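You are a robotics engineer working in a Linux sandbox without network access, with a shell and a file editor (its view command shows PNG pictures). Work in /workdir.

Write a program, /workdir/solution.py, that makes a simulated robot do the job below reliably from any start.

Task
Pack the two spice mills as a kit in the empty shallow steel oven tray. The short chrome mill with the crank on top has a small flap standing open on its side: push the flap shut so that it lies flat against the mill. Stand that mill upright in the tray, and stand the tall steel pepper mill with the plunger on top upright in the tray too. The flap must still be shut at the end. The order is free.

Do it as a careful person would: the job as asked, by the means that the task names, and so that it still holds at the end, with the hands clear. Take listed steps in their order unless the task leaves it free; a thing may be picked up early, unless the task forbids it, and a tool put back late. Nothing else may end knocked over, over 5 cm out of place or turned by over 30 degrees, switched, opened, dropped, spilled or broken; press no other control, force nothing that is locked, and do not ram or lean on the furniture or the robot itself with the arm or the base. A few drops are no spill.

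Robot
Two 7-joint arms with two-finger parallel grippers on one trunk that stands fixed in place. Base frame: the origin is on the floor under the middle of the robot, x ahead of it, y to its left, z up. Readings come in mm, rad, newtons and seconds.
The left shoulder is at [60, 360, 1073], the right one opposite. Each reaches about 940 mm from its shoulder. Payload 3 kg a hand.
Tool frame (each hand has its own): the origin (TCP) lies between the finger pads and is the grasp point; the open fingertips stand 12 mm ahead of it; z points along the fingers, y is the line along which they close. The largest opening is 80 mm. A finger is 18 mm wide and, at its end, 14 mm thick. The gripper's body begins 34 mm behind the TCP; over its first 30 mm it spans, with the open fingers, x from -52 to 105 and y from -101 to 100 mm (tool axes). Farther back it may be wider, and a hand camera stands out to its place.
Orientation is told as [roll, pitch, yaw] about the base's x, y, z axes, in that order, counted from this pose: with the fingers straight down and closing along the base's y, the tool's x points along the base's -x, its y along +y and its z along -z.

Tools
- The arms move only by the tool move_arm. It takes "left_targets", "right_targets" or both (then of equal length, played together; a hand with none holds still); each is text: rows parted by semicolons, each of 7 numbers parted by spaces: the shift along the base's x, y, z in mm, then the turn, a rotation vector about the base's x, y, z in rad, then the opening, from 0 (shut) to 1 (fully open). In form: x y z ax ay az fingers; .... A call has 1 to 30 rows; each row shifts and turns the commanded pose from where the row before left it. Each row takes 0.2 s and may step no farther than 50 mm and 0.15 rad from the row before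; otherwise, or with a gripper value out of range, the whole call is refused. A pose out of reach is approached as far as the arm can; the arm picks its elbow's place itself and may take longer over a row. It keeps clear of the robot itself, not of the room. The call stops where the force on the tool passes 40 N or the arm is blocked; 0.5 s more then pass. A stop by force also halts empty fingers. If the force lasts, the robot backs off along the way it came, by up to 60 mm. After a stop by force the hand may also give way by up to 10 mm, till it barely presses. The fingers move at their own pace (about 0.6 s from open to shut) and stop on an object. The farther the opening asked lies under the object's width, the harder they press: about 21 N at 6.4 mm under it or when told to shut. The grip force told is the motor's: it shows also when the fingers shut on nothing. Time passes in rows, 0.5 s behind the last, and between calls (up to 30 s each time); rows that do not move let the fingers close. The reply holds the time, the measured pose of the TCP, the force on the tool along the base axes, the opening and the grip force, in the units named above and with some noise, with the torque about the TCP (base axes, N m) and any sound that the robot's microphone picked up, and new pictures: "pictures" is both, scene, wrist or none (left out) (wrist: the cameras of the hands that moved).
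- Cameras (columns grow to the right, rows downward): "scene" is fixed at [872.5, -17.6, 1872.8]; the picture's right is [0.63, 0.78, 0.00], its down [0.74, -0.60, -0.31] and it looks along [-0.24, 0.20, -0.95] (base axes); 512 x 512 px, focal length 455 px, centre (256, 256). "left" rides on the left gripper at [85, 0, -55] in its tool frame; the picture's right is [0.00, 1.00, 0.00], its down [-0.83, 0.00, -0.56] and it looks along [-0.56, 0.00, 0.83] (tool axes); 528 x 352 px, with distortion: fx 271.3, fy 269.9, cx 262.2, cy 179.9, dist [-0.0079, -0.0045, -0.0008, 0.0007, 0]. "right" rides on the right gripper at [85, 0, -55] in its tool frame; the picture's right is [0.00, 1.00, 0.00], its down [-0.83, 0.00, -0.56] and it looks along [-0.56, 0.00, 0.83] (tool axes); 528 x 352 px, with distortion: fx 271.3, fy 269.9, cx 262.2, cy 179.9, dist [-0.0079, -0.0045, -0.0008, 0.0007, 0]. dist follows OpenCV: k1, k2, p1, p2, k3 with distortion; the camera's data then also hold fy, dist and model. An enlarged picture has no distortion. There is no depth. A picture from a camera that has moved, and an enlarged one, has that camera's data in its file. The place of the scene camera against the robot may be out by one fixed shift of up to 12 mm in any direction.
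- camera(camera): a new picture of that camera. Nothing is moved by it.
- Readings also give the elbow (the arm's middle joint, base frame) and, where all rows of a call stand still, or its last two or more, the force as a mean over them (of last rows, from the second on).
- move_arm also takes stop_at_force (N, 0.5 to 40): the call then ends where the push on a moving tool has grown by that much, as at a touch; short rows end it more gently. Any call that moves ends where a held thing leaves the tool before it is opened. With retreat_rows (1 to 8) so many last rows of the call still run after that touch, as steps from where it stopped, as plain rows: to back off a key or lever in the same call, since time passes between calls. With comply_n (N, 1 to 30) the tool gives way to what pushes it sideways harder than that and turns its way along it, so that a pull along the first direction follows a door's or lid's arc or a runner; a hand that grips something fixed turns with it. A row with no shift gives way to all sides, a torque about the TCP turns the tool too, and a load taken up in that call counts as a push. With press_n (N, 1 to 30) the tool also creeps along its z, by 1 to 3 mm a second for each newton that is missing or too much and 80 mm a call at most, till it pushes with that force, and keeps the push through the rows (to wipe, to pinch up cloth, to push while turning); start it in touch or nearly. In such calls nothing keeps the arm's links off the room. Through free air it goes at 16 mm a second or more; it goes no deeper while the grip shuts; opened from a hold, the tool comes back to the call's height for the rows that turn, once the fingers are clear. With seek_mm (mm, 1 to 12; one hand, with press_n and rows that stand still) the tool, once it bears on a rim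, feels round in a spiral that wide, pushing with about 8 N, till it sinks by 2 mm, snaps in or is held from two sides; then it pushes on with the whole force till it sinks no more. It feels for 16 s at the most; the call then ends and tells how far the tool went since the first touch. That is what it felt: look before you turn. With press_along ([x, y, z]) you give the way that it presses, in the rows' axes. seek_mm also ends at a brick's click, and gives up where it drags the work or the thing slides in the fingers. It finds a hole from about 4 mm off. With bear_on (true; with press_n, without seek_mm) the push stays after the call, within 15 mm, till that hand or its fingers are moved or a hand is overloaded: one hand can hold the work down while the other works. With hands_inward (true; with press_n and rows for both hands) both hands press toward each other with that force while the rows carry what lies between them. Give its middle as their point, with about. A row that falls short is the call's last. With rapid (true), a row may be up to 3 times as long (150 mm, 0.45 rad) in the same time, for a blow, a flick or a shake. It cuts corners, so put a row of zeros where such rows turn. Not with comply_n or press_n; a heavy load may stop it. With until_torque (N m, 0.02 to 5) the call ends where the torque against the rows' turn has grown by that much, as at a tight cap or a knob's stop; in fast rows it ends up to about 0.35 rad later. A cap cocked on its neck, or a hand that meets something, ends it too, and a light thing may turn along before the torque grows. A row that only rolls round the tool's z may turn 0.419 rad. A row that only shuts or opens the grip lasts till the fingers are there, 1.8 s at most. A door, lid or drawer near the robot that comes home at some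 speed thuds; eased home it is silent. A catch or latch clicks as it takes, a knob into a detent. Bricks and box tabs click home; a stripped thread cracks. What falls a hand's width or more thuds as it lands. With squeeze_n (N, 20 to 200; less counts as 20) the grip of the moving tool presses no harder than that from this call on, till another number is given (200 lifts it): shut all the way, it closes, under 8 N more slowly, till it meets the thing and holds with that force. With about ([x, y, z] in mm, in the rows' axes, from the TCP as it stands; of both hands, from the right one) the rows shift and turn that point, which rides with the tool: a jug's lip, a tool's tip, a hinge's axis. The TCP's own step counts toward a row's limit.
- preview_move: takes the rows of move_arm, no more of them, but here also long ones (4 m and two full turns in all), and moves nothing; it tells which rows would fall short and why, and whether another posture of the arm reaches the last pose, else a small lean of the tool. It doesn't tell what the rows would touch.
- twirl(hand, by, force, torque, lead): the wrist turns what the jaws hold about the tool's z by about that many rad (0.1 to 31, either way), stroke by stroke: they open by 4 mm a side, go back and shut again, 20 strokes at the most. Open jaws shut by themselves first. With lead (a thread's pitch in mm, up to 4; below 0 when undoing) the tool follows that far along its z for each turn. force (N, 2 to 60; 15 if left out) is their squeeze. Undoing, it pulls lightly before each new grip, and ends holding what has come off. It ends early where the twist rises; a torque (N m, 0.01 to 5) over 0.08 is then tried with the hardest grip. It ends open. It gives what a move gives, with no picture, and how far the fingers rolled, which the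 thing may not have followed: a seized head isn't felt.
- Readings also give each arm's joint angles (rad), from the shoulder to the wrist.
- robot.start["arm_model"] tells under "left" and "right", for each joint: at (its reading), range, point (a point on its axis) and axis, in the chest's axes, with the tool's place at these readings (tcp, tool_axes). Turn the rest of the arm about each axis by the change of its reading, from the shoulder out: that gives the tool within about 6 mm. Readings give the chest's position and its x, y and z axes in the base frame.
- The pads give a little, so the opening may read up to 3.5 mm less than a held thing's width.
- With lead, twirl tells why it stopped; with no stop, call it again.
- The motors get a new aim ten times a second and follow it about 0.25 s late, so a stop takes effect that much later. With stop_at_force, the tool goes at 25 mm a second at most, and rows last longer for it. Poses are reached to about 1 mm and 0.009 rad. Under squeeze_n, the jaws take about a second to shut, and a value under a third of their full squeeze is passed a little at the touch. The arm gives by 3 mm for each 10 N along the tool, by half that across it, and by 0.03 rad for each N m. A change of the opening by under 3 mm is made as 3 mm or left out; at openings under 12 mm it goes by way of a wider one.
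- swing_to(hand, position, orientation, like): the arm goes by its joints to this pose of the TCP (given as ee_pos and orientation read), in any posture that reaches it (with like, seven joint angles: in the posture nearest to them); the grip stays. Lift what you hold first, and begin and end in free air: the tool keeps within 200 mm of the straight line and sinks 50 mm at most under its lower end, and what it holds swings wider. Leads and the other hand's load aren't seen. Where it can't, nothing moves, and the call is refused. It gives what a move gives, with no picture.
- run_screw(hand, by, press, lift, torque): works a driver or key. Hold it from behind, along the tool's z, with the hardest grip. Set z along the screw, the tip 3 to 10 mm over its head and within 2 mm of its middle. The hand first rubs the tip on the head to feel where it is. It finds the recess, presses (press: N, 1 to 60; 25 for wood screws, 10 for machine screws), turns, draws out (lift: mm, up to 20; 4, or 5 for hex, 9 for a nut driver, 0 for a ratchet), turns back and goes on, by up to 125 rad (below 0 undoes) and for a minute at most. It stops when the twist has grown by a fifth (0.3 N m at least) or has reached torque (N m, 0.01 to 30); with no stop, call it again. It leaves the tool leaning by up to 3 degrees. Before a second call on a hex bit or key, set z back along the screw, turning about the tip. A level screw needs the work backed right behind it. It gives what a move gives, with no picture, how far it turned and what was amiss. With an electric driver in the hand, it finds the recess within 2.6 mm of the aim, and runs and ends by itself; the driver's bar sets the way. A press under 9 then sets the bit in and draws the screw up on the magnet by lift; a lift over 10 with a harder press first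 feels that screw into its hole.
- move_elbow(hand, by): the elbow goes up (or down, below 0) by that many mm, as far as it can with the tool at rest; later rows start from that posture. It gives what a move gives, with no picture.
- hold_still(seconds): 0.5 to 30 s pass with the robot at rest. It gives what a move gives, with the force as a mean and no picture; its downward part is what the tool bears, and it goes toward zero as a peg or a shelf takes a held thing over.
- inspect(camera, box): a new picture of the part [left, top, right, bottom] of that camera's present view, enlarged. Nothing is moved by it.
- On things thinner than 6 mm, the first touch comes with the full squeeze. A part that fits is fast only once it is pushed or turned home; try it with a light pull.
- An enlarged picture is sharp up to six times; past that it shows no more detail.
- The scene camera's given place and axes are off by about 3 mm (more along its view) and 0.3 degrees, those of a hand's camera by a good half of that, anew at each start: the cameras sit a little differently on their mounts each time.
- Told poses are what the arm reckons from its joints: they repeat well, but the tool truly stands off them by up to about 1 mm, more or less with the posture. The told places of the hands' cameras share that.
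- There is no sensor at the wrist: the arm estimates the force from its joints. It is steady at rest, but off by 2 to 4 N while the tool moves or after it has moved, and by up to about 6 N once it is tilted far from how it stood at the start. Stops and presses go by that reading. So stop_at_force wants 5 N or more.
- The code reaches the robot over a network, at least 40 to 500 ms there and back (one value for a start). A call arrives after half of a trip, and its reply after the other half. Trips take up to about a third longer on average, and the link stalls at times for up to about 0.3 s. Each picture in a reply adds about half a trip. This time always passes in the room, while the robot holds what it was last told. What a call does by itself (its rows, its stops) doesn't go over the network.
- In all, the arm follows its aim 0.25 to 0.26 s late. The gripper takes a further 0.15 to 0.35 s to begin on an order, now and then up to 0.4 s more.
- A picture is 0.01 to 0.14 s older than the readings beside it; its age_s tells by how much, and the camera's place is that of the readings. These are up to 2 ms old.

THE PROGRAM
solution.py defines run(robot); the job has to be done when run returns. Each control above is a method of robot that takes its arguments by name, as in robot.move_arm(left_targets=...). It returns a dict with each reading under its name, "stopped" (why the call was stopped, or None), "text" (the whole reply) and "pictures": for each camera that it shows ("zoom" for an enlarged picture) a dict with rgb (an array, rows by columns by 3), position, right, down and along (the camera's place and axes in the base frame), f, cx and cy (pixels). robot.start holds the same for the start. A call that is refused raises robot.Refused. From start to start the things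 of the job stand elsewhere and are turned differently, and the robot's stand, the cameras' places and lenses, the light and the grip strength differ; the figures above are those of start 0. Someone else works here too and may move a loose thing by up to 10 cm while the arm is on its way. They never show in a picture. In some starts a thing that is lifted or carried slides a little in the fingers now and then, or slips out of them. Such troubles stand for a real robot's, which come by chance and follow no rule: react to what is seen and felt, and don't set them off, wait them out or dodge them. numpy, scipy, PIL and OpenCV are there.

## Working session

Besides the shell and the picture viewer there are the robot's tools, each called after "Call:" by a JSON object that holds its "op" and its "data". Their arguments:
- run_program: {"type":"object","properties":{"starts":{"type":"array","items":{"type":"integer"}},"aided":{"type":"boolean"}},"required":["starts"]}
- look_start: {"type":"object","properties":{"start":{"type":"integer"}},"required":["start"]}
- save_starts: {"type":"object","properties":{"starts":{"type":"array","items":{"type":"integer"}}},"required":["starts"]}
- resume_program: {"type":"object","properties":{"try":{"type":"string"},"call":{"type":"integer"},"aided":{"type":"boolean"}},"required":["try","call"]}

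Start 0 reads:
time_s: 0.0
left_ee_pos: [417.6, 361.4, 1227.2]
left_orientation: [0.0, 0.0, 0.0]
left_wrist_force: [0.0, 0.0, 0.0]
left_ft_torque: [0.0, 0.0, 0.0]
left_finger_gap: 79.9
left_finger_force: 0.3
left_joint angles: [0.04, -0.63, -0.033, 2.265, -0.019, 1.504, 0.016]
left_elbow: [-59.0, 368.1, 1377.0]
right_ee_pos: [478.2, -82.4, 1243.5]
right_orientation: [0.0, 0.0, 0.0]
right_wrist_force: [0.0, 0.0, 0.0]
right_ft_torque: [0.0, 0.0, 0.0]
right_finger_gap: 79.9
right_finger_force: 0.1
right_joint angles: [0.483, -0.182, 0.093, 1.831, 0.016, 1.492, 0.572]
right_elbow: [78.1, -341.9, 1399.0]
chest position: [0.3, 0.0, 1072.9]
chest axes: [[1.0, -0.0002, 0.0], [0.0002, 1.0, 0.0], [0.0, 0.0, 1.0]]
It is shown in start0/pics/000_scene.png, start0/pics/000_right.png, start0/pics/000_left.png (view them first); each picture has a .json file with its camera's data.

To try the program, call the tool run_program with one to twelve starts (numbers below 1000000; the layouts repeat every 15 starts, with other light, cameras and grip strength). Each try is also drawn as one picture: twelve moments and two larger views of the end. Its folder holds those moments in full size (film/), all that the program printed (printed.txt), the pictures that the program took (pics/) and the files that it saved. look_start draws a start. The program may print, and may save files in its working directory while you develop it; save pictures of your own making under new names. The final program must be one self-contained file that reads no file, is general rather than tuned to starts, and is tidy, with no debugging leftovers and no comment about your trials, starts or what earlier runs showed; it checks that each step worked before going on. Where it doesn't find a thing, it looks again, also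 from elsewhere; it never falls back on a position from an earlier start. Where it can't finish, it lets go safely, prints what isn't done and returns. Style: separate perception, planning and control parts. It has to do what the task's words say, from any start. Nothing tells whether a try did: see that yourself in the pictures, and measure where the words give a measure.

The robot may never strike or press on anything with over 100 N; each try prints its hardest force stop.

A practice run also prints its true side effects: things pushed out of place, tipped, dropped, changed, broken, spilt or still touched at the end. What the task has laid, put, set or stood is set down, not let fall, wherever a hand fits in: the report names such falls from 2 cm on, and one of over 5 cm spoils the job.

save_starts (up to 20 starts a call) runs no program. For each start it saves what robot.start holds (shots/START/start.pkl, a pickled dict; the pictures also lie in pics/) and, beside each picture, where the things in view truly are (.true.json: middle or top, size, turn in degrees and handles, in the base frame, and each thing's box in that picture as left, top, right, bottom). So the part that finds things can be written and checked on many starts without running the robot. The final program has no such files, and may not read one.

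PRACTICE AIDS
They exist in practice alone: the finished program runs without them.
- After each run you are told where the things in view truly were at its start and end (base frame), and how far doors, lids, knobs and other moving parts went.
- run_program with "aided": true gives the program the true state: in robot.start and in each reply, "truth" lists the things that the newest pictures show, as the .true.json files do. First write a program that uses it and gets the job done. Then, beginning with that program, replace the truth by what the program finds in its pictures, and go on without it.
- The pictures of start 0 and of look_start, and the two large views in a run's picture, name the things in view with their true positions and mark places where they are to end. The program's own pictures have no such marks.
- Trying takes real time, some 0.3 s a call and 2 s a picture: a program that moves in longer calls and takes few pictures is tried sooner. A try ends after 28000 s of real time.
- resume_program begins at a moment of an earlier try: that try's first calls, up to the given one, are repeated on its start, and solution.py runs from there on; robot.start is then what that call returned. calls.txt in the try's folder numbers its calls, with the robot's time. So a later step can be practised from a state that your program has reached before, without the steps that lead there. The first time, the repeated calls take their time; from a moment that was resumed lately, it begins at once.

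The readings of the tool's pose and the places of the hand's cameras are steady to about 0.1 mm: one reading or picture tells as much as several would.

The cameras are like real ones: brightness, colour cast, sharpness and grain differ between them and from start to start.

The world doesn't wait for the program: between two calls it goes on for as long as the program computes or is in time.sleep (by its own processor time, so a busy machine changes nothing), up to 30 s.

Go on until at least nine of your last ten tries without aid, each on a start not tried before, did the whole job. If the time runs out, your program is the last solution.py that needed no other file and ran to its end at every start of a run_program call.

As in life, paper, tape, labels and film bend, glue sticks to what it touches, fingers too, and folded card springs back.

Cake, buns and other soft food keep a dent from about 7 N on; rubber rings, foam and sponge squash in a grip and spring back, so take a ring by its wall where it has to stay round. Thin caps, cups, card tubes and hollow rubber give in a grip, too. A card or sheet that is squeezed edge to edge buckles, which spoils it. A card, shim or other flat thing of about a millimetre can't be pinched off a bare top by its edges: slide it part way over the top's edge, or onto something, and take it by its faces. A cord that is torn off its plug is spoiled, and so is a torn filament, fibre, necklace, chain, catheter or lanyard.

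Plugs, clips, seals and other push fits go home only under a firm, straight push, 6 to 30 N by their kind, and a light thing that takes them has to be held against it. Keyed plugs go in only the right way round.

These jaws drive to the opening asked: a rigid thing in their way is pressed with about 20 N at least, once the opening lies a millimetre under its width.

```bash
cd /workdir; ls -laR . | head -50; for f in start0/pics/*.json; do echo $f; cat $f; echo; done; nproc; free -g; python3 -V; pip list 2>/dev/null | head -60
```

```text
.:
total 16
drwxr-xr-x  4 agent agent 4096 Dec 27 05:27 .
drwxr-xr-x 22 root  root  4096 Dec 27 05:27 ..
drwxr-xr-x  2 agent agent 4096 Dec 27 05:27 pics
drwxr-xr-x  3 agent agent 4096 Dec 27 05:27 start0

./pics:
total 8
drwxr-xr-x 2 agent agent 4096 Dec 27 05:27 .
drwxr-xr-x 4 agent agent 4096 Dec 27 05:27 ..

./start0:
total 12
drwxr-xr-x 3 agent agent 4096 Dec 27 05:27 .
drwxr-xr-x 4 agent agent 4096 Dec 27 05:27 ..
drwxr-xr-x 2 agent agent 4096 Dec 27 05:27 pics

./start0/pics:
total 936
drwxr-xr-x 2 agent agent   4096 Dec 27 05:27 .
drwxr-xr-x 3 agent agent   4096 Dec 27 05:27 ..
-rw-r--r-- 1 agent agent    271 Jan  1  1970 000_left.json
-rw-r--r-- 1 agent agent 243583 Jan  1  1970 000_left.png
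-rw-r--r-- 1 agent agent    272 Jan  1  1970 000_right.json
-rw-r--r-- 1 agent agent 236561 Jan  1  1970 000_right.png
-rw-r--r-- 1 agent agent    195 Jan  1  1970 000_scene.json
-rw-r--r-- 1 agent agent 454241 Jan  1  1970 000_scene.png
start0/pics/000_left.json
{"position": [332.1, 361.5, 1282.4], "right": [0.0, 1.0, -0.0002], "down": [0.8266, 0.0001, 0.5628], "along": [0.5628, -0.0002, -0.8266], "f": 271.3, "cx": 262.2, "cy": 179.9, "fy": 269.9, "dist": [-0.0079, -0.0045, -0.0008, 0.0007, 0], "model": "radial", "age_s": 0.029}
start0/pics/000_right.json
{"position": [392.9, -82.7, 1298.4], "right": [0.0002, 1.0, -0.0], "down": [0.8267, -0.0001, 0.5625], "along": [0.5625, -0.0001, -0.8267], "f": 271.3, "cx": 262.2, "cy": 179.9, "fy": 269.9, "dist": [-0.0079, -0.0045, -0.0008, 0.0007, 0], "model": "radial", "age_s": 0.033}
start0/pics/000_scene.json
{"position": [872.5, -17.6, 1872.8], "right": [0.6312, 0.7756, 0.0], "down": [0.7371, -0.5998, -0.3113], "along": [-0.2415, 0.1965, -0.9503], "f": 454.6, "cx": 256.0, "cy": 256.0, "age_s": 0.044}
2
               total        used        free      shared  buff/cache   available
Mem:               3           0           3           0           0           3
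Swap:              0           0           0
Python 3.13.15
```

View /workdir/start0/pics/000_scene.png

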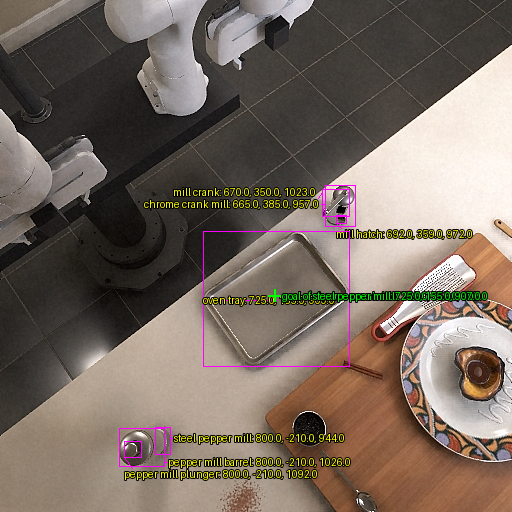

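View /workdir/start0/pics/000_right.png

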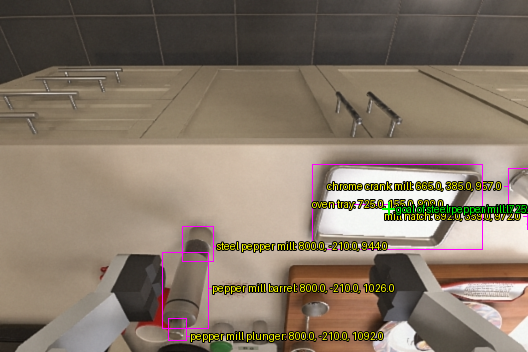

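View /workdir/start0/pics/000_left.png

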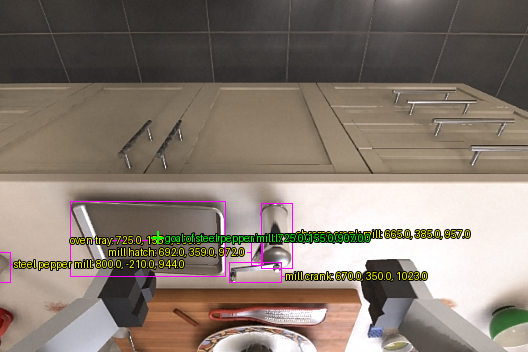

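Call:
{"op": "save_starts", "data": {"starts": [0,1,2,3,4,5,6,7,8,9,10,11,12,13,14,15,16,17,18,19]}}

```text
shots/0: start.pkl, pics/000_scene.true.json, pics/000_right.true.json, pics/000_left.true.json
shots/1: start.pkl, pics/000_scene.true.json, pics/000_right.true.json, pics/000_left.true.json
shots/2: start.pkl, pics/000_scene.true.json, pics/000_right.true.json, pics/000_left.true.json
shots/3: start.pkl, pics/000_scene.true.json, pics/000_right.true.json, pics/000_left.true.json
shots/4: start.pkl, pics/000_scene.true.json, pics/000_right.true.json, pics/000_left.true.json
shots/5: start.pkl, pics/000_scene.true.json, pics/000_right.true.json, pics/000_left.true.json
shots/6: start.pkl, pics/000_scene.true.json, pics/000_right.true.json, pics/000_left.true.json
shots/7: start.pkl, pics/000_scene.true.json, pics/000_right.true.json, pics/000_left.true.json
shots/8: start.pkl, pics/000_scene.true.json, pics/000_right.true.json, pics/000_left.true.json
shots/9: start.pkl, pics/000_scene.true.json, pics/000_right.true.json, pics/000_left.true.json
shots/10: start.pkl, pics/000_scene.true.json, pics/000_right.true.json, pics/000_left.true.json
shots/11: start.pkl, pics/000_scene.true.json, pics/000_right.true.json, pics/000_left.true.json
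shots/12: start.pkl, pics/000_scene.true.json, pics/000_right.true.json, pics/000_left.true.json
shots/13: start.pkl, pics/000_scene.true.json, pics/000_right.true.json, pics/000_left.true.json
shots/14: start.pkl, pics/000_scene.true.json, pics/000_right.true.json, pics/000_left.true.json
shots/15: start.pkl, pics/000_scene.true.json, pics/000_right.true.json, pics/000_left.true.json
shots/16: start.pkl, pics/000_scene.true.json, pics/000_right.true.json, pics/000_left.true.json
shots/17: start.pkl, pics/000_scene.true.json, pics/000_right.true.json, pics/000_left.true.json
shots/18: start.pkl, pics/000_scene.true.json, pics/000_right.true.json, pics/000_left.true.json
shots/19: start.pkl, pics/000_scene.true.json, pics/000_right.true.json, pics/000_left.true.json
```

```bash
cd /workdir; mkdir -p dev; cat > dev/common.py <<'E'
import pickle, json, numpy as np, cv2, glob
def load(s):
    d=pickle.load(open(f'/workdir/shots/{s}/start.pkl','rb'))
    T={}
    for c in ('scene','left','right'):
        for t in json.load(open(f'/workdir/shots/{s}/pics/000_{c}.true.json'))['things']:
            T.setdefault(t['name'],t)
    return d,T
E
cd dev; python3 -c "
from common import *
for s in range(20):
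    d,T=load(s)
    print('---',s,d['left_ee_pos'],d['right_ee_pos'],d['left_orientation'],d['right_orientation'],d['chest position'],d['pictures']['scene']['position'],d['pictures']['scene']['f'])
    for n,t in T.items(): print('  ',n,{k:v for k,v in t.items() if k not in('name','box','moves','tilt')})
ims=[load(s)[0]['pictures']['scene']['rgb'] for s in range(20)]
for k in range(0,20,6):
    L=(ims[k:k+6]+[ims[0]*0]*6)[:6]
    cv2.imwrite(f'm{k}.png',np.vstack([np.hstack(L[:3]),np.hstack(L[3:])])[...,::-1])
"
```

```text
--- 0 [417.6, 361.4, 1227.2] [478.2, -82.4, 1243.5] [0.0, 0.0, 0.0] [0.0, 0.0, 0.0] [0.3, 0.0, 1072.9] [ 872.5  -17.6 1872.8] 454.6
   mill hatch {'centre': [692.0, 359.0, 972.0], 'handles': [[701.0, 351.0, 982.0]], 'axis': [0.68, 0.73, 0.0], 'pivot': [682.0, 369.0, 957.0], 'now': 40.0, 'shut_open': [0.0, 40.0]}
   chrome crank mill {'centre': [665.0, 385.0, 957.0], 'size': [51.0, 51.0, 115.0], 'yaw': 47.0, 'foot_top_z': [900.0, 1015.0]}
   oven tray {'centre': [725.0, 155.0, 909.0], 'size': [270.0, 190.0, 18.0], 'yaw': -93.0, 'foot_top_z': [900.0, 918.0]}
   steel pepper mill {'centre': [800.0, -210.0, 944.0], 'size': [49.0, 49.0, 88.0], 'yaw': -90.0, 'foot_top_z': [900.0, 988.0]}
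   mill crank {'centre': [670.0, 350.0, 1023.0], 'handles': [[675.0, 320.0, 1032.0]], 'axis': [0.0, 0.0, -1.0], 'pivot': [665.0, 385.0, 1018.0], 'now': -0.0, 'shut_open': [0.0, 360.0]}
   pepper mill plunger {'centre': [800.0, -210.0, 1092.0], 'handles': [[800.0, -210.0, 1105.0]], 'axis': [0.0, 0.0, -1.0], 'now': -0.0, 'shut_open': [0.0, 16.0]}
   pepper mill barrel {'centre': [800.0, -210.0, 1026.0], 'size': [55.0, 55.0, 111.0], 'yaw': -90.0, 'foot_top_z': [971.0, 1082.0]}
--- 1 [627.9, 267.1, 1232.6] [645.9, -259.1, 1233.3] [0.0, 0.002, -0.002] [0.0, 0.0, 0.0] [0.2, -0.0, 1072.9] [ 394.    54.1 1850. ] 548.5
   mill hatch {'centre': [561.0, 154.0, 972.0], 'handles': [[563.0, 142.0, 982.0]], 'axis': [0.99, 0.16, 0.0], 'pivot': [559.0, 169.0, 957.0], 'now': 40.0, 'shut_open': [0.0, 40.0]}
   chrome crank mill {'centre': [555.0, 191.0, 957.0], 'size': [51.0, 51.0, 115.0], 'yaw': 9.0, 'foot_top_z': [900.0, 1015.0]}
   oven tray {'centre': [626.0, -3.0, 909.0], 'size': [270.0, 190.0, 18.0], 'yaw': 167.0, 'foot_top_z': [900.0, 918.0]}
   steel pepper mill {'centre': [700.0, -260.0, 944.0], 'size': [49.0, 49.0, 88.0], 'yaw': -90.0, 'foot_top_z': [900.0, 988.0]}
   pepper mill plunger {'centre': [700.0, -260.0, 1092.0], 'handles': [[700.0, -260.0, 1105.0]], 'axis': [0.0, 0.0, -1.0], 'now': -0.0, 'shut_open': [0.0, 16.0]}
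   pepper mill barrel {'centre': [700.0, -260.0, 1026.0], 'size': [55.0, 55.0, 111.0], 'yaw': -90.0, 'foot_top_z': [971.0, 1082.0]}
   mill crank {'centre': [538.0, 161.0, 1023.0], 'handles': [[522.0, 134.0, 1032.0]], 'axis': [0.0, 0.0, -1.0], 'pivot': [555.0, 191.0, 1018.0], 'now': -0.0, 'shut_open': [0.0, 360.0]}
   spice grater {'centre': [827.0, 325.0, 947.0], 'size': [268.0, 73.0, 19.0], 'yaw': -93.0, 'foot_top_z': [938.0, 957.0]}
   cinnamon stick {'centre': [853.0, 137.0, 942.0], 'size': [78.0, 13.0, 8.0], 'yaw': -148.0, 'foot_top_z': [938.0, 946.0]}
   mug {'centre': [910.0, -360.0, 947.0], 'size': [116.0, 78.0, 95.0], 'yaw': 110.0, 'foot_top_z': [900.0, 995.0], 'handles': [[892.0, -310.0, 955.0]]}
   steel vanilla cup {'centre': [865.0, -18.0, 953.0], 'size': [61.0, 59.0, 31.0], 'yaw': -90.0, 'foot_top_z': [938.0, 969.0]}
--- 2 [402.8, 330.0, 1200.3] [557.1, -55.2, 1236.6] [0.0, 0.0, 0.0] [0.0, 0.0, 0.0] [-0.0, -0.0, 1073.0] [ 568.1  132.8 1883.7] 506.3
   mill hatch {'centre': [522.0, 363.0, 972.0], 'handles': [[515.0, 373.0, 982.0]], 'axis': [-0.83, -0.56, 0.0], 'pivot': [530.0, 351.0, 957.0], 'now': 40.0, 'shut_open': [0.0, 40.0]}
   chrome crank mill {'centre': [543.0, 332.0, 957.0], 'size': [51.0, 51.0, 115.0], 'yaw': -146.0, 'foot_top_z': [900.0, 1015.0]}
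   oven tray {'centre': [619.0, -23.0, 909.0], 'size': [270.0, 190.0, 18.0], 'yaw': 178.0, 'foot_top_z': [900.0, 918.0]}
   steel pepper mill {'centre': [700.0, -160.0, 944.0], 'size': [49.0, 49.0, 88.0], 'yaw': -90.0, 'foot_top_z': [900.0, 988.0]}
   pepper mill plunger {'centre': [700.0, -160.0, 1092.0], 'handles': [[700.0, -160.0, 1105.0]], 'axis': [0.0, 0.0, -1.0], 'now': -0.0, 'shut_open': [0.0, 16.0]}
   mill crank {'centre': [546.0, 367.0, 1023.0], 'handles': [[548.0, 398.0, 1032.0]], 'axis': [0.0, 0.0, -1.0], 'pivot': [543.0, 332.0, 1018.0], 'now': -0.0, 'shut_open': [0.0, 360.0]}
   pepper mill barrel {'centre': [700.0, -160.0, 1026.0], 'size': [55.0, 55.0, 111.0], 'yaw': -90.0, 'foot_top_z': [971.0, 1082.0]}
   steel vanilla cup {'centre': [865.0, 82.0, 953.0], 'size': [61.0, 59.0, 31.0], 'yaw': -90.0, 'foot_top_z': [938.0, 969.0]}
--- 3 [516.4, 305.5, 1202.2] [621.1, -151.9, 1243.3] [0.0, 0.0, 0.0] [0.001, 0.0, 0.0] [0.1, -0.1, 1073.0] [ 586.4  116.2 1896.8] 515.9
   mill hatch {'centre': [750.0, 294.0, 972.0], 'handles': [[758.0, 286.0, 982.0]], 'axis': [0.71, 0.7, 0.0], 'pivot': [739.0, 305.0, 957.0], 'now': 40.0, 'shut_open': [0.0, 40.0]}
   chrome crank mill {'centre': [723.0, 321.0, 957.0], 'size': [51.0, 51.0, 115.0], 'yaw': 45.0, 'foot_top_z': [900.0, 1015.0]}
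   oven tray {'centre': [578.0, 20.0, 909.0], 'size': [270.0, 190.0, 18.0], 'yaw': -100.0, 'foot_top_z': [900.0, 918.0]}
   steel pepper mill {'centre': [700.0, -260.0, 944.0], 'size': [49.0, 49.0, 88.0], 'yaw': -90.0, 'foot_top_z': [900.0, 988.0]}
   pepper mill plunger {'centre': [700.0, -260.0, 1092.0], 'handles': [[700.0, -260.0, 1105.0]], 'axis': [0.0, 0.0, -1.0], 'now': -0.0, 'shut_open': [0.0, 16.0]}
   pepper mill barrel {'centre': [700.0, -260.0, 1026.0], 'size': [55.0, 55.0, 111.0], 'yaw': -90.0, 'foot_top_z': [971.0, 1082.0]}
   mill crank {'centre': [727.0, 286.0, 1023.0], 'handles': [[730.0, 255.0, 1032.0]], 'axis': [0.0, 0.0, -1.0], 'pivot': [723.0, 321.0, 1018.0], 'now': -0.0, 'shut_open': [0.0, 360.0]}
   spice grater {'centre': [827.0, 325.0, 947.0], 'size': [268.0, 73.0, 19.0], 'yaw': -93.0, 'foot_top_z': [938.0, 957.0]}
   steel vanilla cup {'centre': [865.0, -18.0, 953.0], 'size': [61.0, 59.0, 31.0], 'yaw': -90.0, 'foot_top_z': [938.0, 969.0]}
--- 4 [385.4, 342.0, 1195.5] [531.9, -14.0, 1180.4] [0.002, 0.0, -0.002] [0.0, 0.0, 0.0] [0.2, 0.0, 1073.0] [ 575.2   16.9 1888.7] 542.2
   mill hatch {'centre': [562.0, 379.0, 972.0], 'handles': [[551.0, 385.0, 982.0]], 'axis': [-0.55, -0.84, 0.0], 'pivot': [574.0, 370.0, 957.0], 'now': 40.0, 'shut_open': [0.0, 40.0]}
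   chrome crank mill {'centre': [593.0, 358.0, 957.0], 'size': [51.0, 51.0, 115.0], 'yaw': -123.0, 'foot_top_z': [900.0, 1015.0]}
   oven tray {'centre': [676.0, 80.0, 909.0], 'size': [270.0, 190.0, 18.0], 'yaw': 110.0, 'foot_top_z': [900.0, 918.0]}
   steel pepper mill {'centre': [750.0, -160.0, 944.0], 'size': [49.0, 49.0, 88.0], 'yaw': -90.0, 'foot_top_z': [900.0, 988.0]}
   mill crank {'centre': [582.0, 391.0, 1023.0], 'handles': [[572.0, 421.0, 1032.0]], 'axis': [0.0, 0.0, -1.0], 'pivot': [593.0, 358.0, 1018.0], 'now': -0.0, 'shut_open': [0.0, 360.0]}
   pepper mill plunger {'centre': [750.0, -160.0, 1092.0], 'handles': [[750.0, -160.0, 1105.0]], 'axis': [0.0, 0.0, -1.0], 'now': -0.0, 'shut_open': [0.0, 16.0]}
   pepper mill barrel {'centre': [750.0, -160.0, 1026.0], 'size': [55.0, 55.0, 111.0], 'yaw': -90.0, 'foot_top_z': [971.0, 1082.0]}
--- 5 [513.4, 475.4, 1156.6] [582.3, -38.0, 1165.4] [0.0, 0.0, -0.002] [0.0, 0.0, 0.0] [-0.0, 0.1, 1073.0] [ 938.6  241.3 1888.6] 440.1
   mill hatch {'centre': [703.0, 410.0, 972.0], 'handles': [[713.0, 418.0, 982.0]], 'axis': [-0.6, 0.8, 0.0], 'pivot': [691.0, 401.0, 957.0], 'now': 40.0, 'shut_open': [0.0, 40.0]}
   chrome crank mill {'centre': [673.0, 388.0, 957.0], 'size': [51.0, 51.0, 115.0], 'yaw': 127.0, 'foot_top_z': [900.0, 1015.0]}
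   oven tray {'centre': [749.0, 36.0, 909.0], 'size': [270.0, 190.0, 18.0], 'yaw': 79.0, 'foot_top_z': [900.0, 918.0]}
   steel pepper mill {'centre': [800.0, -260.0, 944.0], 'size': [49.0, 49.0, 88.0], 'yaw': -90.0, 'foot_top_z': [900.0, 988.0]}
   mill crank {'centre': [708.0, 387.0, 1023.0], 'handles': [[739.0, 386.0, 1032.0]], 'axis': [0.0, 0.0, -1.0], 'pivot': [673.0, 388.0, 1018.0], 'now': -0.0, 'shut_open': [0.0, 360.0]}
   pepper mill plunger {'centre': [800.0, -260.0, 1092.0], 'handles': [[800.0, -260.0, 1105.0]], 'axis': [0.0, 0.0, -1.0], 'now': -0.0, 'shut_open': [0.0, 16.0]}
   pepper mill barrel {'centre': [800.0, -260.0, 1026.0], 'size': [55.0, 55.0, 111.0], 'yaw': -90.0, 'foot_top_z': [971.0, 1082.0]}
   steel vanilla cup {'centre': [965.0, -18.0, 953.0], 'size': [61.0, 59.0, 31.0], 'yaw': -90.0, 'foot_top_z': [938.0, 969.0]}
--- 6 [423.1, 342.1, 1200.0] [484.8, -12.2, 1202.7] [0.0, 0.0, 0.0] [-0.001, 0.0, 0.002] [0.0, 0.0, 1073.0] [ 664.1  304.7 1891.7] 586.4
   mill hatch {'centre': [801.0, 438.0, 972.0], 'handles': [[811.0, 445.0, 982.0]], 'axis': [-0.6, 0.8, 0.0], 'pivot': [789.0, 429.0, 957.0], 'now': 40.0, 'shut_open': [0.0, 40.0]}
   chrome crank mill {'centre': [771.0, 415.0, 957.0], 'size': [51.0, 51.0, 115.0], 'yaw': 127.0, 'foot_top_z': [900.0, 1015.0]}
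   oven tray {'centre': [727.0, 145.0, 909.0], 'size': [270.0, 190.0, 18.0], 'yaw': 100.0, 'foot_top_z': [900.0, 918.0]}
   steel pepper mill {'centre': [800.0, -160.0, 944.0], 'size': [49.0, 49.0, 88.0], 'yaw': -90.0, 'foot_top_z': [900.0, 988.0]}
   pepper mill plunger {'centre': [800.0, -160.0, 1092.0], 'handles': [[800.0, -160.0, 1105.0]], 'axis': [0.0, 0.0, -1.0], 'now': -0.0, 'shut_open': [0.0, 16.0]}
   pepper mill barrel {'centre': [800.0, -160.0, 1026.0], 'size': [55.0, 55.0, 111.0], 'yaw': -90.0, 'foot_top_z': [971.0, 1082.0]}
   mill crank {'centre': [806.0, 414.0, 1023.0], 'handles': [[837.0, 413.0, 1032.0]], 'axis': [0.0, 0.0, -1.0], 'pivot': [771.0, 415.0, 1018.0], 'now': -0.0, 'shut_open': [0.0, 360.0]}
--- 7 [417.5, 343.8, 1159.4] [589.9, -79.1, 1236.3] [0.0, 0.0, 0.0] [0.0, 0.0, 0.002] [-0.1, -0.0, 1073.0] [ 739.   170.2 1880.9] 581.8
   mill hatch {'centre': [641.0, 345.0, 972.0], 'handles': [[634.0, 335.0, 982.0]], 'axis': [0.83, -0.56, 0.0], 'pivot': [649.0, 357.0, 957.0], 'now': 40.0, 'shut_open': [0.0, 40.0]}
   chrome crank mill {'centre': [662.0, 376.0, 957.0], 'size': [51.0, 51.0, 115.0], 'yaw': -34.0, 'foot_top_z': [900.0, 1015.0]}
   oven tray {'centre': [573.0, -13.0, 909.0], 'size': [270.0, 190.0, 18.0], 'yaw': 88.0, 'foot_top_z': [900.0, 918.0]}
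   steel pepper mill {'centre': [700.0, -210.0, 944.0], 'size': [49.0, 49.0, 88.0], 'yaw': -90.0, 'foot_top_z': [900.0, 988.0]}
   pepper mill plunger {'centre': [700.0, -210.0, 1092.0], 'handles': [[700.0, -210.0, 1105.0]], 'axis': [0.0, 0.0, -1.0], 'now': -0.0, 'shut_open': [0.0, 16.0]}
   mill crank {'centre': [629.0, 366.0, 1023.0], 'handles': [[599.0, 357.0, 1032.0]], 'axis': [0.0, 0.0, -1.0], 'pivot': [662.0, 376.0, 1018.0], 'now': -0.0, 'shut_open': [0.0, 360.0]}
   pepper mill barrel {'centre': [700.0, -210.0, 1026.0], 'size': [55.0, 55.0, 111.0], 'yaw': -90.0, 'foot_top_z': [971.0, 1082.0]}
   steel vanilla cup {'centre': [865.0, 32.0, 953.0], 'size': [61.0, 59.0, 31.0], 'yaw': -90.0, 'foot_top_z': [938.0, 969.0]}
--- 8 [449.5, 309.7, 1177.6] [590.3, -191.8, 1209.2] [0.003, -0.004, -0.005] [0.001, -0.002, 0.0] [0.1, -0.1, 1073.3] [ 871.5  -18.8 1842.2] 577.6
   mill hatch {'centre': [782.0, 252.0, 972.0], 'handles': [[791.0, 260.0, 982.0]], 'axis': [-0.7, 0.72, 0.0], 'pivot': [771.0, 242.0, 957.0], 'now': 40.0, 'shut_open': [0.0, 40.0]}
   chrome crank mill {'centre': [755.0, 226.0, 957.0], 'size': [51.0, 51.0, 115.0], 'yaw': 134.0, 'foot_top_z': [900.0, 1015.0]}
   oven tray {'centre': [674.0, 35.0, 909.0], 'size': [270.0, 190.0, 18.0], 'yaw': -164.0, 'foot_top_z': [900.0, 918.0]}
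   steel pepper mill {'centre': [750.0, -260.0, 944.0], 'size': [49.0, 49.0, 88.0], 'yaw': -90.0, 'foot_top_z': [900.0, 988.0]}
   pepper mill plunger {'centre': [750.0, -260.0, 1092.0], 'handles': [[750.0, -260.0, 1105.0]], 'axis': [0.0, 0.0, -1.0], 'now': -0.0, 'shut_open': [0.0, 16.0]}
   pepper mill barrel {'centre': [750.0, -260.0, 1026.0], 'size': [55.0, 55.0, 111.0], 'yaw': -90.0, 'foot_top_z': [971.0, 1082.0]}
   mill crank {'centre': [790.0, 229.0, 1023.0], 'handles': [[821.0, 232.0, 1032.0]], 'axis': [0.0, 0.0, -1.0], 'pivot': [755.0, 226.0, 1018.0], 'now': -0.0, 'shut_open': [0.0, 360.0]}
   steel vanilla cup {'centre': [915.0, -18.0, 953.0], 'size': [61.0, 59.0, 31.0], 'yaw': -90.0, 'foot_top_z': [938.0, 969.0]}
--- 9 [420.9, 302.3, 1146.5] [590.2, -158.4, 1142.5] [0.0, 0.0, 0.0] [0.0, 0.0, 0.0] [-0.1, 0.2, 1073.1] [ 722.1  -49.6 1862.1] 538.3
   mill hatch {'centre': [593.0, 225.0, 972.0], 'handles': [[601.0, 215.0, 982.0]], 'axis': [0.8, 0.6, 0.0], 'pivot': [584.0, 237.0, 957.0], 'now': 40.0, 'shut_open': [0.0, 40.0]}
   chrome crank mill {'centre': [571.0, 255.0, 957.0], 'size': [51.0, 51.0, 115.0], 'yaw': 37.0, 'foot_top_z': [900.0, 1015.0]}
   oven tray {'centre': [655.0, -2.0, 909.0], 'size': [270.0, 190.0, 18.0], 'yaw': -81.0, 'foot_top_z': [900.0, 918.0]}
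   steel pepper mill {'centre': [750.0, -210.0, 944.0], 'size': [49.0, 49.0, 88.0], 'yaw': -90.0, 'foot_top_z': [900.0, 988.0]}
   pepper mill plunger {'centre': [750.0, -210.0, 1092.0], 'handles': [[750.0, -210.0, 1105.0]], 'axis': [0.0, 0.0, -1.0], 'now': -0.0, 'shut_open': [0.0, 16.0]}
   pepper mill barrel {'centre': [750.0, -210.0, 1026.0], 'size': [55.0, 55.0, 111.0], 'yaw': -90.0, 'foot_top_z': [971.0, 1082.0]}
   mill crank {'centre': [570.0, 220.0, 1023.0], 'handles': [[569.0, 189.0, 1032.0]], 'axis': [0.0, 0.0, -1.0], 'pivot': [571.0, 255.0, 1018.0], 'now': -0.0, 'shut_open': [0.0, 360.0]}
   steel vanilla cup {'centre': [915.0, 32.0, 953.0], 'size': [61.0, 59.0, 31.0], 'yaw': -90.0, 'foot_top_z': [938.0, 969.0]}
--- 10 [453.4, 413.1, 1162.5] [583.1, -45.3, 1220.9] [0.0, 0.0, 0.0] [0.0, 0.0, 0.0] [0.0, 0.1, 1072.9] [ 811.4  262.5 1841.5] 502.2
   mill hatch {'centre': [588.0, 405.0, 972.0], 'handles': [[596.0, 414.0, 982.0]], 'axis': [-0.79, 0.61, 0.0], 'pivot': [579.0, 393.0, 957.0], 'now': 40.0, 'shut_open': [0.0, 40.0]}
   chrome crank mill {'centre': [565.0, 375.0, 957.0], 'size': [51.0, 51.0, 115.0], 'yaw': 142.0, 'foot_top_z': [900.0, 1015.0]}
   oven tray {'centre': [642.0, 18.0, 909.0], 'size': [270.0, 190.0, 18.0], 'yaw': -79.0, 'foot_top_z': [900.0, 918.0]}
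   steel pepper mill {'centre': [700.0, -210.0, 944.0], 'size': [49.0, 49.0, 88.0], 'yaw': -90.0, 'foot_top_z': [900.0, 988.0]}
   mill crank {'centre': [599.0, 383.0, 1023.0], 'handles': [[629.0, 390.0, 1032.0]], 'axis': [0.0, 0.0, -1.0], 'pivot': [565.0, 375.0, 1018.0], 'now': -0.0, 'shut_open': [0.0, 360.0]}
   pepper mill plunger {'centre': [700.0, -210.0, 1092.0], 'handles': [[700.0, -210.0, 1105.0]], 'axis': [0.0, 0.0, -1.0], 'now': -0.0, 'shut_open': [0.0, 16.0]}
   pepper mill barrel {'centre': [700.0, -210.0, 1026.0], 'size': [55.0, 55.0, 111.0], 'yaw': -90.0, 'foot_top_z': [971.0, 1082.0]}
   steel vanilla cup {'centre': [865.0, 32.0, 953.0], 'size': [61.0, 59.0, 31.0], 'yaw': -90.0, 'foot_top_z': [938.0, 969.0]}
   spice grater {'centre': [827.0, 375.0, 947.0], 'size': [268.0, 73.0, 19.0], 'yaw': -93.0, 'foot_top_z': [938.0, 957.0]}
--- 11 [68.6, 779.6, 1195.4] [333.9, 32.4, 1163.1] [0.0, 0.0, 0.0] [0.0, 0.0, 0.0] [-0.0, 0.1, 1073.1] [ 244.   259.6 1964. ] 617.3
   mill hatch {'centre': [229.0, 741.0, 972.0], 'handles': [[225.0, 730.0, 982.0]], 'axis': [0.94, -0.34, 0.0], 'pivot': [234.0, 755.0, 957.0], 'now': 40.0, 'shut_open': [0.0, 40.0]}
   chrome crank mill {'centre': [242.0, 776.0, 957.0], 'size': [51.0, 51.0, 115.0], 'yaw': -20.0, 'foot_top_z': [900.0, 1015.0]}
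   oven tray {'centre': [420.0, 430.0, 909.0], 'size': [270.0, 190.0, 18.0], 'yaw': 119.0, 'foot_top_z': [900.0, 918.0]}
   steel pepper mill {'centre': [679.0, 311.0, 944.0], 'size': [49.0, 49.0, 88.0], 'yaw': -45.0, 'foot_top_z': [900.0, 988.0]}
   mill crank {'centre': [212.0, 758.0, 1023.0], 'handles': [[185.0, 742.0, 1032.0]], 'axis': [0.0, 0.0, -1.0], 'pivot': [242.0, 776.0, 1018.0], 'now': -0.0, 'shut_open': [0.0, 360.0]}
   spice grater {'centre': [354.0, 815.0, 947.0], 'size': [268.0, 73.0, 19.0], 'yaw': -48.0, 'foot_top_z': [938.0, 957.0]}
   pepper mill plunger {'centre': [679.0, 311.0, 1092.0], 'handles': [[679.0, 311.0, 1105.0]], 'axis': [0.0, 0.0, -1.0], 'now': -0.0, 'shut_open': [0.0, 16.0]}
   pastry brush {'centre': [208.0, 1078.0, 906.0], 'size': [206.0, 36.0, 11.0], 'yaw': 50.0, 'foot_top_z': [900.0, 911.0], 'handles': [[183.0, 1049.0, 905.0]]}
--- 12 [382.7, 375.4, 1247.3] [615.7, -74.7, 1188.5] [-0.002, 0.0, -0.001] [-0.001, 0.002, 0.0] [-0.0, 0.1, 1073.1] [ 815.3   99.9 1845. ] 514.6
   mill hatch {'centre': [536.0, 366.0, 972.0], 'handles': [[531.0, 377.0, 982.0]], 'axis': [-0.91, -0.4, 0.0], 'pivot': [542.0, 352.0, 957.0], 'now': 40.0, 'shut_open': [0.0, 40.0]}
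   chrome crank mill {'centre': [551.0, 332.0, 957.0], 'size': [51.0, 51.0, 115.0], 'yaw': -156.0, 'foot_top_z': [900.0, 1015.0]}
   oven tray {'centre': [620.0, -2.0, 909.0], 'size': [270.0, 190.0, 18.0], 'yaw': 170.0, 'foot_top_z': [900.0, 918.0]}
   steel pepper mill {'centre': [700.0, -210.0, 944.0], 'size': [49.0, 49.0, 88.0], 'yaw': -90.0, 'foot_top_z': [900.0, 988.0]}
   pepper mill plunger {'centre': [700.0, -210.0, 1092.0], 'handles': [[700.0, -210.0, 1105.0]], 'axis': [0.0, 0.0, -1.0], 'now': -0.0, 'shut_open': [0.0, 16.0]}
   pepper mill barrel {'centre': [700.0, -210.0, 1026.0], 'size': [55.0, 55.0, 111.0], 'yaw': -90.0, 'foot_top_z': [971.0, 1082.0]}
   mill crank {'centre': [560.0, 366.0, 1023.0], 'handles': [[568.0, 396.0, 1032.0]], 'axis': [0.0, 0.0, -1.0], 'pivot': [551.0, 332.0, 1018.0], 'now': -0.0, 'shut_open': [0.0, 360.0]}
   steel vanilla cup {'centre': [865.0, 32.0, 953.0], 'size': [61.0, 59.0, 31.0], 'yaw': -90.0, 'foot_top_z': [938.0, 969.0]}
   cinnamon stick {'centre': [853.0, 187.0, 942.0], 'size': [78.0, 13.0, 8.0], 'yaw': -148.0, 'foot_top_z': [938.0, 946.0]}
--- 13 [545.4, 323.8, 1242.6] [636.6, -166.0, 1157.3] [0.0, 0.0, 0.0] [0.0, 0.0, 0.002] [0.0, 0.1, 1073.0] [ 874.   219.9 1827.9] 550.7
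   mill hatch {'centre': [780.0, 329.0, 972.0], 'handles': [[792.0, 329.0, 982.0]], 'axis': [0.02, 1.0, 0.0], 'pivot': [765.0, 329.0, 957.0], 'now': 40.0, 'shut_open': [0.0, 40.0]}
   chrome crank mill {'centre': [742.0, 330.0, 957.0], 'size': [51.0, 51.0, 115.0], 'yaw': 89.0, 'foot_top_z': [900.0, 1015.0]}
   oven tray {'centre': [685.0, -35.0, 909.0], 'size': [270.0, 190.0, 18.0], 'yaw': -112.0, 'foot_top_z': [900.0, 918.0]}
   steel pepper mill {'centre': [750.0, -260.0, 944.0], 'size': [49.0, 49.0, 88.0], 'yaw': -90.0, 'foot_top_z': [900.0, 988.0]}
   pepper mill plunger {'centre': [750.0, -260.0, 1092.0], 'handles': [[750.0, -260.0, 1105.0]], 'axis': [0.0, 0.0, -1.0], 'now': -0.0, 'shut_open': [0.0, 16.0]}
   pepper mill barrel {'centre': [750.0, -260.0, 1026.0], 'size': [55.0, 55.0, 111.0], 'yaw': -90.0, 'foot_top_z': [971.0, 1082.0]}
   mill crank {'centre': [769.0, 308.0, 1023.0], 'handles': [[793.0, 288.0, 1032.0]], 'axis': [0.0, 0.0, -1.0], 'pivot': [742.0, 330.0, 1018.0], 'now': -0.0, 'shut_open': [0.0, 360.0]}
   steel vanilla cup {'centre': [915.0, -18.0, 953.0], 'size': [61.0, 59.0, 31.0], 'yaw': -90.0, 'foot_top_z': [938.0, 969.0]}
   mug {'centre': [960.0, -360.0, 947.0], 'size': [116.0, 78.0, 95.0], 'yaw': 110.0, 'foot_top_z': [900.0, 995.0], 'handles': [[942.0, -310.0, 955.0]]}
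   spice grater {'centre': [877.0, 325.0, 947.0], 'size': [268.0, 73.0, 19.0], 'yaw': -93.0, 'foot_top_z': [938.0, 957.0]}
--- 14 [461.5, 322.4, 1236.8] [596.9, -117.2, 1144.6] [-0.002, -0.004, 0.0] [0.0, 0.0, 0.0] [-0.0, -0.0, 1072.8] [ 814.8  -22.4 1840.3] 488.1
   mill hatch {'centre': [653.0, 323.0, 972.0], 'handles': [[643.0, 330.0, 982.0]], 'axis': [-0.59, -0.8, 0.0], 'pivot': [665.0, 314.0, 957.0], 'now': 40.0, 'shut_open': [0.0, 40.0]}
   chrome crank mill {'centre': [683.0, 301.0, 957.0], 'size': [51.0, 51.0, 115.0], 'yaw': -126.0, 'foot_top_z': [900.0, 1015.0]}
   oven tray {'centre': [668.0, -31.0, 909.0], 'size': [270.0, 190.0, 18.0], 'yaw': 86.0, 'foot_top_z': [900.0, 918.0]}
   steel pepper mill {'centre': [750.0, -210.0, 944.0], 'size': [49.0, 49.0, 88.0], 'yaw': -90.0, 'foot_top_z': [900.0, 988.0]}
   pepper mill plunger {'centre': [750.0, -210.0, 1092.0], 'handles': [[750.0, -210.0, 1105.0]], 'axis': [0.0, 0.0, -1.0], 'now': -0.0, 'shut_open': [0.0, 16.0]}
   pepper mill barrel {'centre': [750.0, -210.0, 1026.0], 'size': [55.0, 55.0, 111.0], 'yaw': -90.0, 'foot_top_z': [971.0, 1082.0]}
   mill crank {'centre': [674.0, 335.0, 1023.0], 'handles': [[666.0, 365.0, 1032.0]], 'axis': [0.0, 0.0, -1.0], 'pivot': [683.0, 301.0, 1018.0], 'now': -0.0, 'shut_open': [0.0, 360.0]}
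   steel vanilla cup {'centre': [915.0, 32.0, 953.0], 'size': [61.0, 59.0, 31.0], 'yaw': -90.0, 'foot_top_z': [938.0, 969.0]}
--- 15 [424.4, 436.9, 1226.2] [578.7, -21.9, 1243.2] [0.0, -0.002, 0.0] [0.0, 0.0, 0.0] [-0.1, 0.1, 1073.0] [ 746.5  262.3 1914.3] 556.7
   mill hatch {'centre': [692.0, 359.0, 972.0], 'handles': [[701.0, 351.0, 982.0]], 'axis': [0.68, 0.73, 0.0], 'pivot': [682.0, 369.0, 957.0], 'now': 40.0, 'shut_open': [0.0, 40.0]}
   chrome crank mill {'centre': [665.0, 385.0, 957.0], 'size': [51.0, 51.0, 115.0], 'yaw': 47.0, 'foot_top_z': [900.0, 1015.0]}
   oven tray {'centre': [725.0, 155.0, 909.0], 'size': [270.0, 190.0, 18.0], 'yaw': -93.0, 'foot_top_z': [900.0, 918.0]}
   steel pepper mill {'centre': [800.0, -210.0, 944.0], 'size': [49.0, 49.0, 88.0], 'yaw': -90.0, 'foot_top_z': [900.0, 988.0]}
   pepper mill plunger {'centre': [800.0, -210.0, 1092.0], 'handles': [[800.0, -210.0, 1105.0]], 'axis': [0.0, 0.0, -1.0], 'now': -0.0, 'shut_open': [0.0, 16.0]}
   mill crank {'centre': [670.0, 350.0, 1023.0], 'handles': [[675.0, 320.0, 1032.0]], 'axis': [0.0, 0.0, -1.0], 'pivot': [665.0, 385.0, 1018.0], 'now': -0.0, 'shut_open': [0.0, 360.0]}
   pepper mill barrel {'centre': [800.0, -210.0, 1026.0], 'size': [55.0, 55.0, 111.0], 'yaw': -90.0, 'foot_top_z': [971.0, 1082.0]}
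--- 16 [556.7, 361.1, 1231.7] [602.8, -206.4, 1174.5] [0.002, 0.002, 0.002] [0.002, 0.0, -0.002] [-0.1, -0.1, 1073.2] [ 732.8  161.2 1873. ] 636.5
   mill hatch {'centre': [561.0, 154.0, 972.0], 'handles': [[563.0, 142.0, 982.0]], 'axis': [0.99, 0.16, 0.0], 'pivot': [559.0, 169.0, 957.0], 'now': 40.0, 'shut_open': [0.0, 40.0]}
   chrome crank mill {'centre': [555.0, 191.0, 957.0], 'size': [51.0, 51.0, 115.0], 'yaw': 9.0, 'foot_top_z': [900.0, 1015.0]}
   oven tray {'centre': [626.0, -3.0, 909.0], 'size': [270.0, 190.0, 18.0], 'yaw': 167.0, 'foot_top_z': [900.0, 918.0]}
   steel pepper mill {'centre': [700.0, -260.0, 944.0], 'size': [49.0, 49.0, 88.0], 'yaw': -90.0, 'foot_top_z': [900.0, 988.0]}
   pepper mill plunger {'centre': [700.0, -260.0, 1092.0], 'handles': [[700.0, -260.0, 1105.0]], 'axis': [0.0, 0.0, -1.0], 'now': -0.0, 'shut_open': [0.0, 16.0]}
   pepper mill barrel {'centre': [700.0, -260.0, 1026.0], 'size': [55.0, 55.0, 111.0], 'yaw': -90.0, 'foot_top_z': [971.0, 1082.0]}
   mill crank {'centre': [538.0, 161.0, 1023.0], 'handles': [[522.0, 134.0, 1032.0]], 'axis': [0.0, 0.0, -1.0], 'pivot': [555.0, 191.0, 1018.0], 'now': -0.0, 'shut_open': [0.0, 360.0]}
   steel vanilla cup {'centre': [865.0, -18.0, 953.0], 'size': [61.0, 59.0, 31.0], 'yaw': -90.0, 'foot_top_z': [938.0, 969.0]}
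   spice grater {'centre': [827.0, 325.0, 947.0], 'size': [268.0, 73.0, 19.0], 'yaw': -93.0, 'foot_top_z': [938.0, 957.0]}
   mug {'centre': [910.0, -360.0, 947.0], 'size': [116.0, 78.0, 95.0], 'yaw': 110.0, 'foot_top_z': [900.0, 995.0], 'handles': [[892.0, -310.0, 955.0]]}
--- 17 [468.7, 407.6, 1178.8] [484.8, -15.3, 1206.4] [0.0, 0.0, 0.0] [0.0, 0.0, 0.0] [-0.1, -0.0, 1073.1] [ 706.2  127.5 1874.2] 610.9
   mill hatch {'centre': [522.0, 363.0, 972.0], 'handles': [[515.0, 373.0, 982.0]], 'axis': [-0.83, -0.56, 0.0], 'pivot': [530.0, 351.0, 957.0], 'now': 40.0, 'shut_open': [0.0, 40.0]}
   chrome crank mill {'centre': [543.0, 332.0, 957.0], 'size': [51.0, 51.0, 115.0], 'yaw': -146.0, 'foot_top_z': [900.0, 1015.0]}
   oven tray {'centre': [619.0, -23.0, 909.0], 'size': [270.0, 190.0, 18.0], 'yaw': 178.0, 'foot_top_z': [900.0, 918.0]}
   steel pepper mill {'centre': [700.0, -160.0, 944.0], 'size': [49.0, 49.0, 88.0], 'yaw': -90.0, 'foot_top_z': [900.0, 988.0]}
   mill crank {'centre': [546.0, 367.0, 1023.0], 'handles': [[548.0, 398.0, 1032.0]], 'axis': [0.0, 0.0, -1.0], 'pivot': [543.0, 332.0, 1018.0], 'now': -0.0, 'shut_open': [0.0, 360.0]}
   pepper mill plunger {'centre': [700.0, -160.0, 1092.0], 'handles': [[700.0, -160.0, 1105.0]], 'axis': [0.0, 0.0, -1.0], 'now': -0.0, 'shut_open': [0.0, 16.0]}
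   pepper mill barrel {'centre': [700.0, -160.0, 1026.0], 'size': [55.0, 55.0, 111.0], 'yaw': -90.0, 'foot_top_z': [971.0, 1082.0]}
   spice grater {'centre': [826.0, 425.0, 947.0], 'size': [268.0, 73.0, 19.0], 'yaw': -93.0, 'foot_top_z': [938.0, 957.0]}
--- 18 [570.9, 340.6, 1164.9] [642.3, -104.1, 1200.5] [0.0, 0.0, 0.002] [0.0, 0.0, 0.0] [0.2, -0.0, 1072.9] [ 784.8   96.2 1863.6] 529.7
   mill hatch {'centre': [750.0, 294.0, 972.0], 'handles': [[758.0, 286.0, 982.0]], 'axis': [0.71, 0.7, 0.0], 'pivot': [739.0, 305.0, 957.0], 'now': 40.0, 'shut_open': [0.0, 40.0]}
   chrome crank mill {'centre': [723.0, 321.0, 957.0], 'size': [51.0, 51.0, 115.0], 'yaw': 45.0, 'foot_top_z': [900.0, 1015.0]}
   oven tray {'centre': [578.0, 20.0, 909.0], 'size': [270.0, 190.0, 18.0], 'yaw': -100.0, 'foot_top_z': [900.0, 918.0]}
   steel pepper mill {'centre': [700.0, -260.0, 944.0], 'size': [49.0, 49.0, 88.0], 'yaw': -90.0, 'foot_top_z': [900.0, 988.0]}
   pepper mill plunger {'centre': [700.0, -260.0, 1092.0], 'handles': [[700.0, -260.0, 1105.0]], 'axis': [0.0, 0.0, -1.0], 'now': -0.0, 'shut_open': [0.0, 16.0]}
   mill crank {'centre': [727.0, 286.0, 1023.0], 'handles': [[730.0, 255.0, 1032.0]], 'axis': [0.0, 0.0, -1.0], 'pivot': [723.0, 321.0, 1018.0], 'now': -0.0, 'shut_open': [0.0, 360.0]}
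   pepper mill barrel {'centre': [700.0, -260.0, 1026.0], 'size': [55.0, 55.0, 111.0], 'yaw': -90.0, 'foot_top_z': [971.0, 1082.0]}
   spice grater {'centre': [827.0, 325.0, 947.0], 'size': [268.0, 73.0, 19.0], 'yaw': -93.0, 'foot_top_z': [938.0, 957.0]}
   steel vanilla cup {'centre': [865.0, -18.0, 953.0], 'size': [61.0, 59.0, 31.0], 'yaw': -90.0, 'foot_top_z': [938.0, 969.0]}
   cinnamon stick {'centre': [853.0, 137.0, 942.0], 'size': [78.0, 13.0, 8.0], 'yaw': -148.0, 'foot_top_z': [938.0, 946.0]}
--- 19 [394.6, 410.5, 1168.6] [522.9, -17.3, 1186.8] [-0.002, -0.002, 0.002] [0.0, 0.0, 0.002] [0.0, 0.1, 1072.9] [ 644.1  277.9 1879. ] 556.7
   mill hatch {'centre': [562.0, 378.0, 972.0], 'handles': [[551.0, 385.0, 982.0]], 'axis': [-0.55, -0.84, 0.0], 'pivot': [574.0, 370.0, 957.0], 'now': 40.0, 'shut_open': [0.0, 40.0]}
   chrome crank mill {'centre': [593.0, 358.0, 957.0], 'size': [51.0, 51.0, 115.0], 'yaw': -123.0, 'foot_top_z': [900.0, 1015.0]}
   oven tray {'centre': [676.0, 80.0, 909.0], 'size': [270.0, 190.0, 18.0], 'yaw': 110.0, 'foot_top_z': [900.0, 918.0]}
   steel pepper mill {'centre': [750.0, -160.0, 944.0], 'size': [49.0, 49.0, 88.0], 'yaw': -90.0, 'foot_top_z': [900.0, 988.0]}
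   mill crank {'centre': [582.0, 391.0, 1023.0], 'handles': [[572.0, 420.0, 1032.0]], 'axis': [0.0, 0.0, -1.0], 'pivot': [593.0, 358.0, 1018.0], 'now': -0.0, 'shut_open': [0.0, 360.0]}
   pepper mill plunger {'centre': [750.0, -160.0, 1092.0], 'handles': [[750.0, -160.0, 1105.0]], 'axis': [0.0, 0.0, -1.0], 'now': -0.0, 'shut_open': [0.0, 16.0]}
   pepper mill barrel {'centre': [750.0, -160.0, 1026.0], 'size': [55.0, 55.0, 111.0], 'yaw': -90.0, 'foot_top_z': [971.0, 1082.0]}
```

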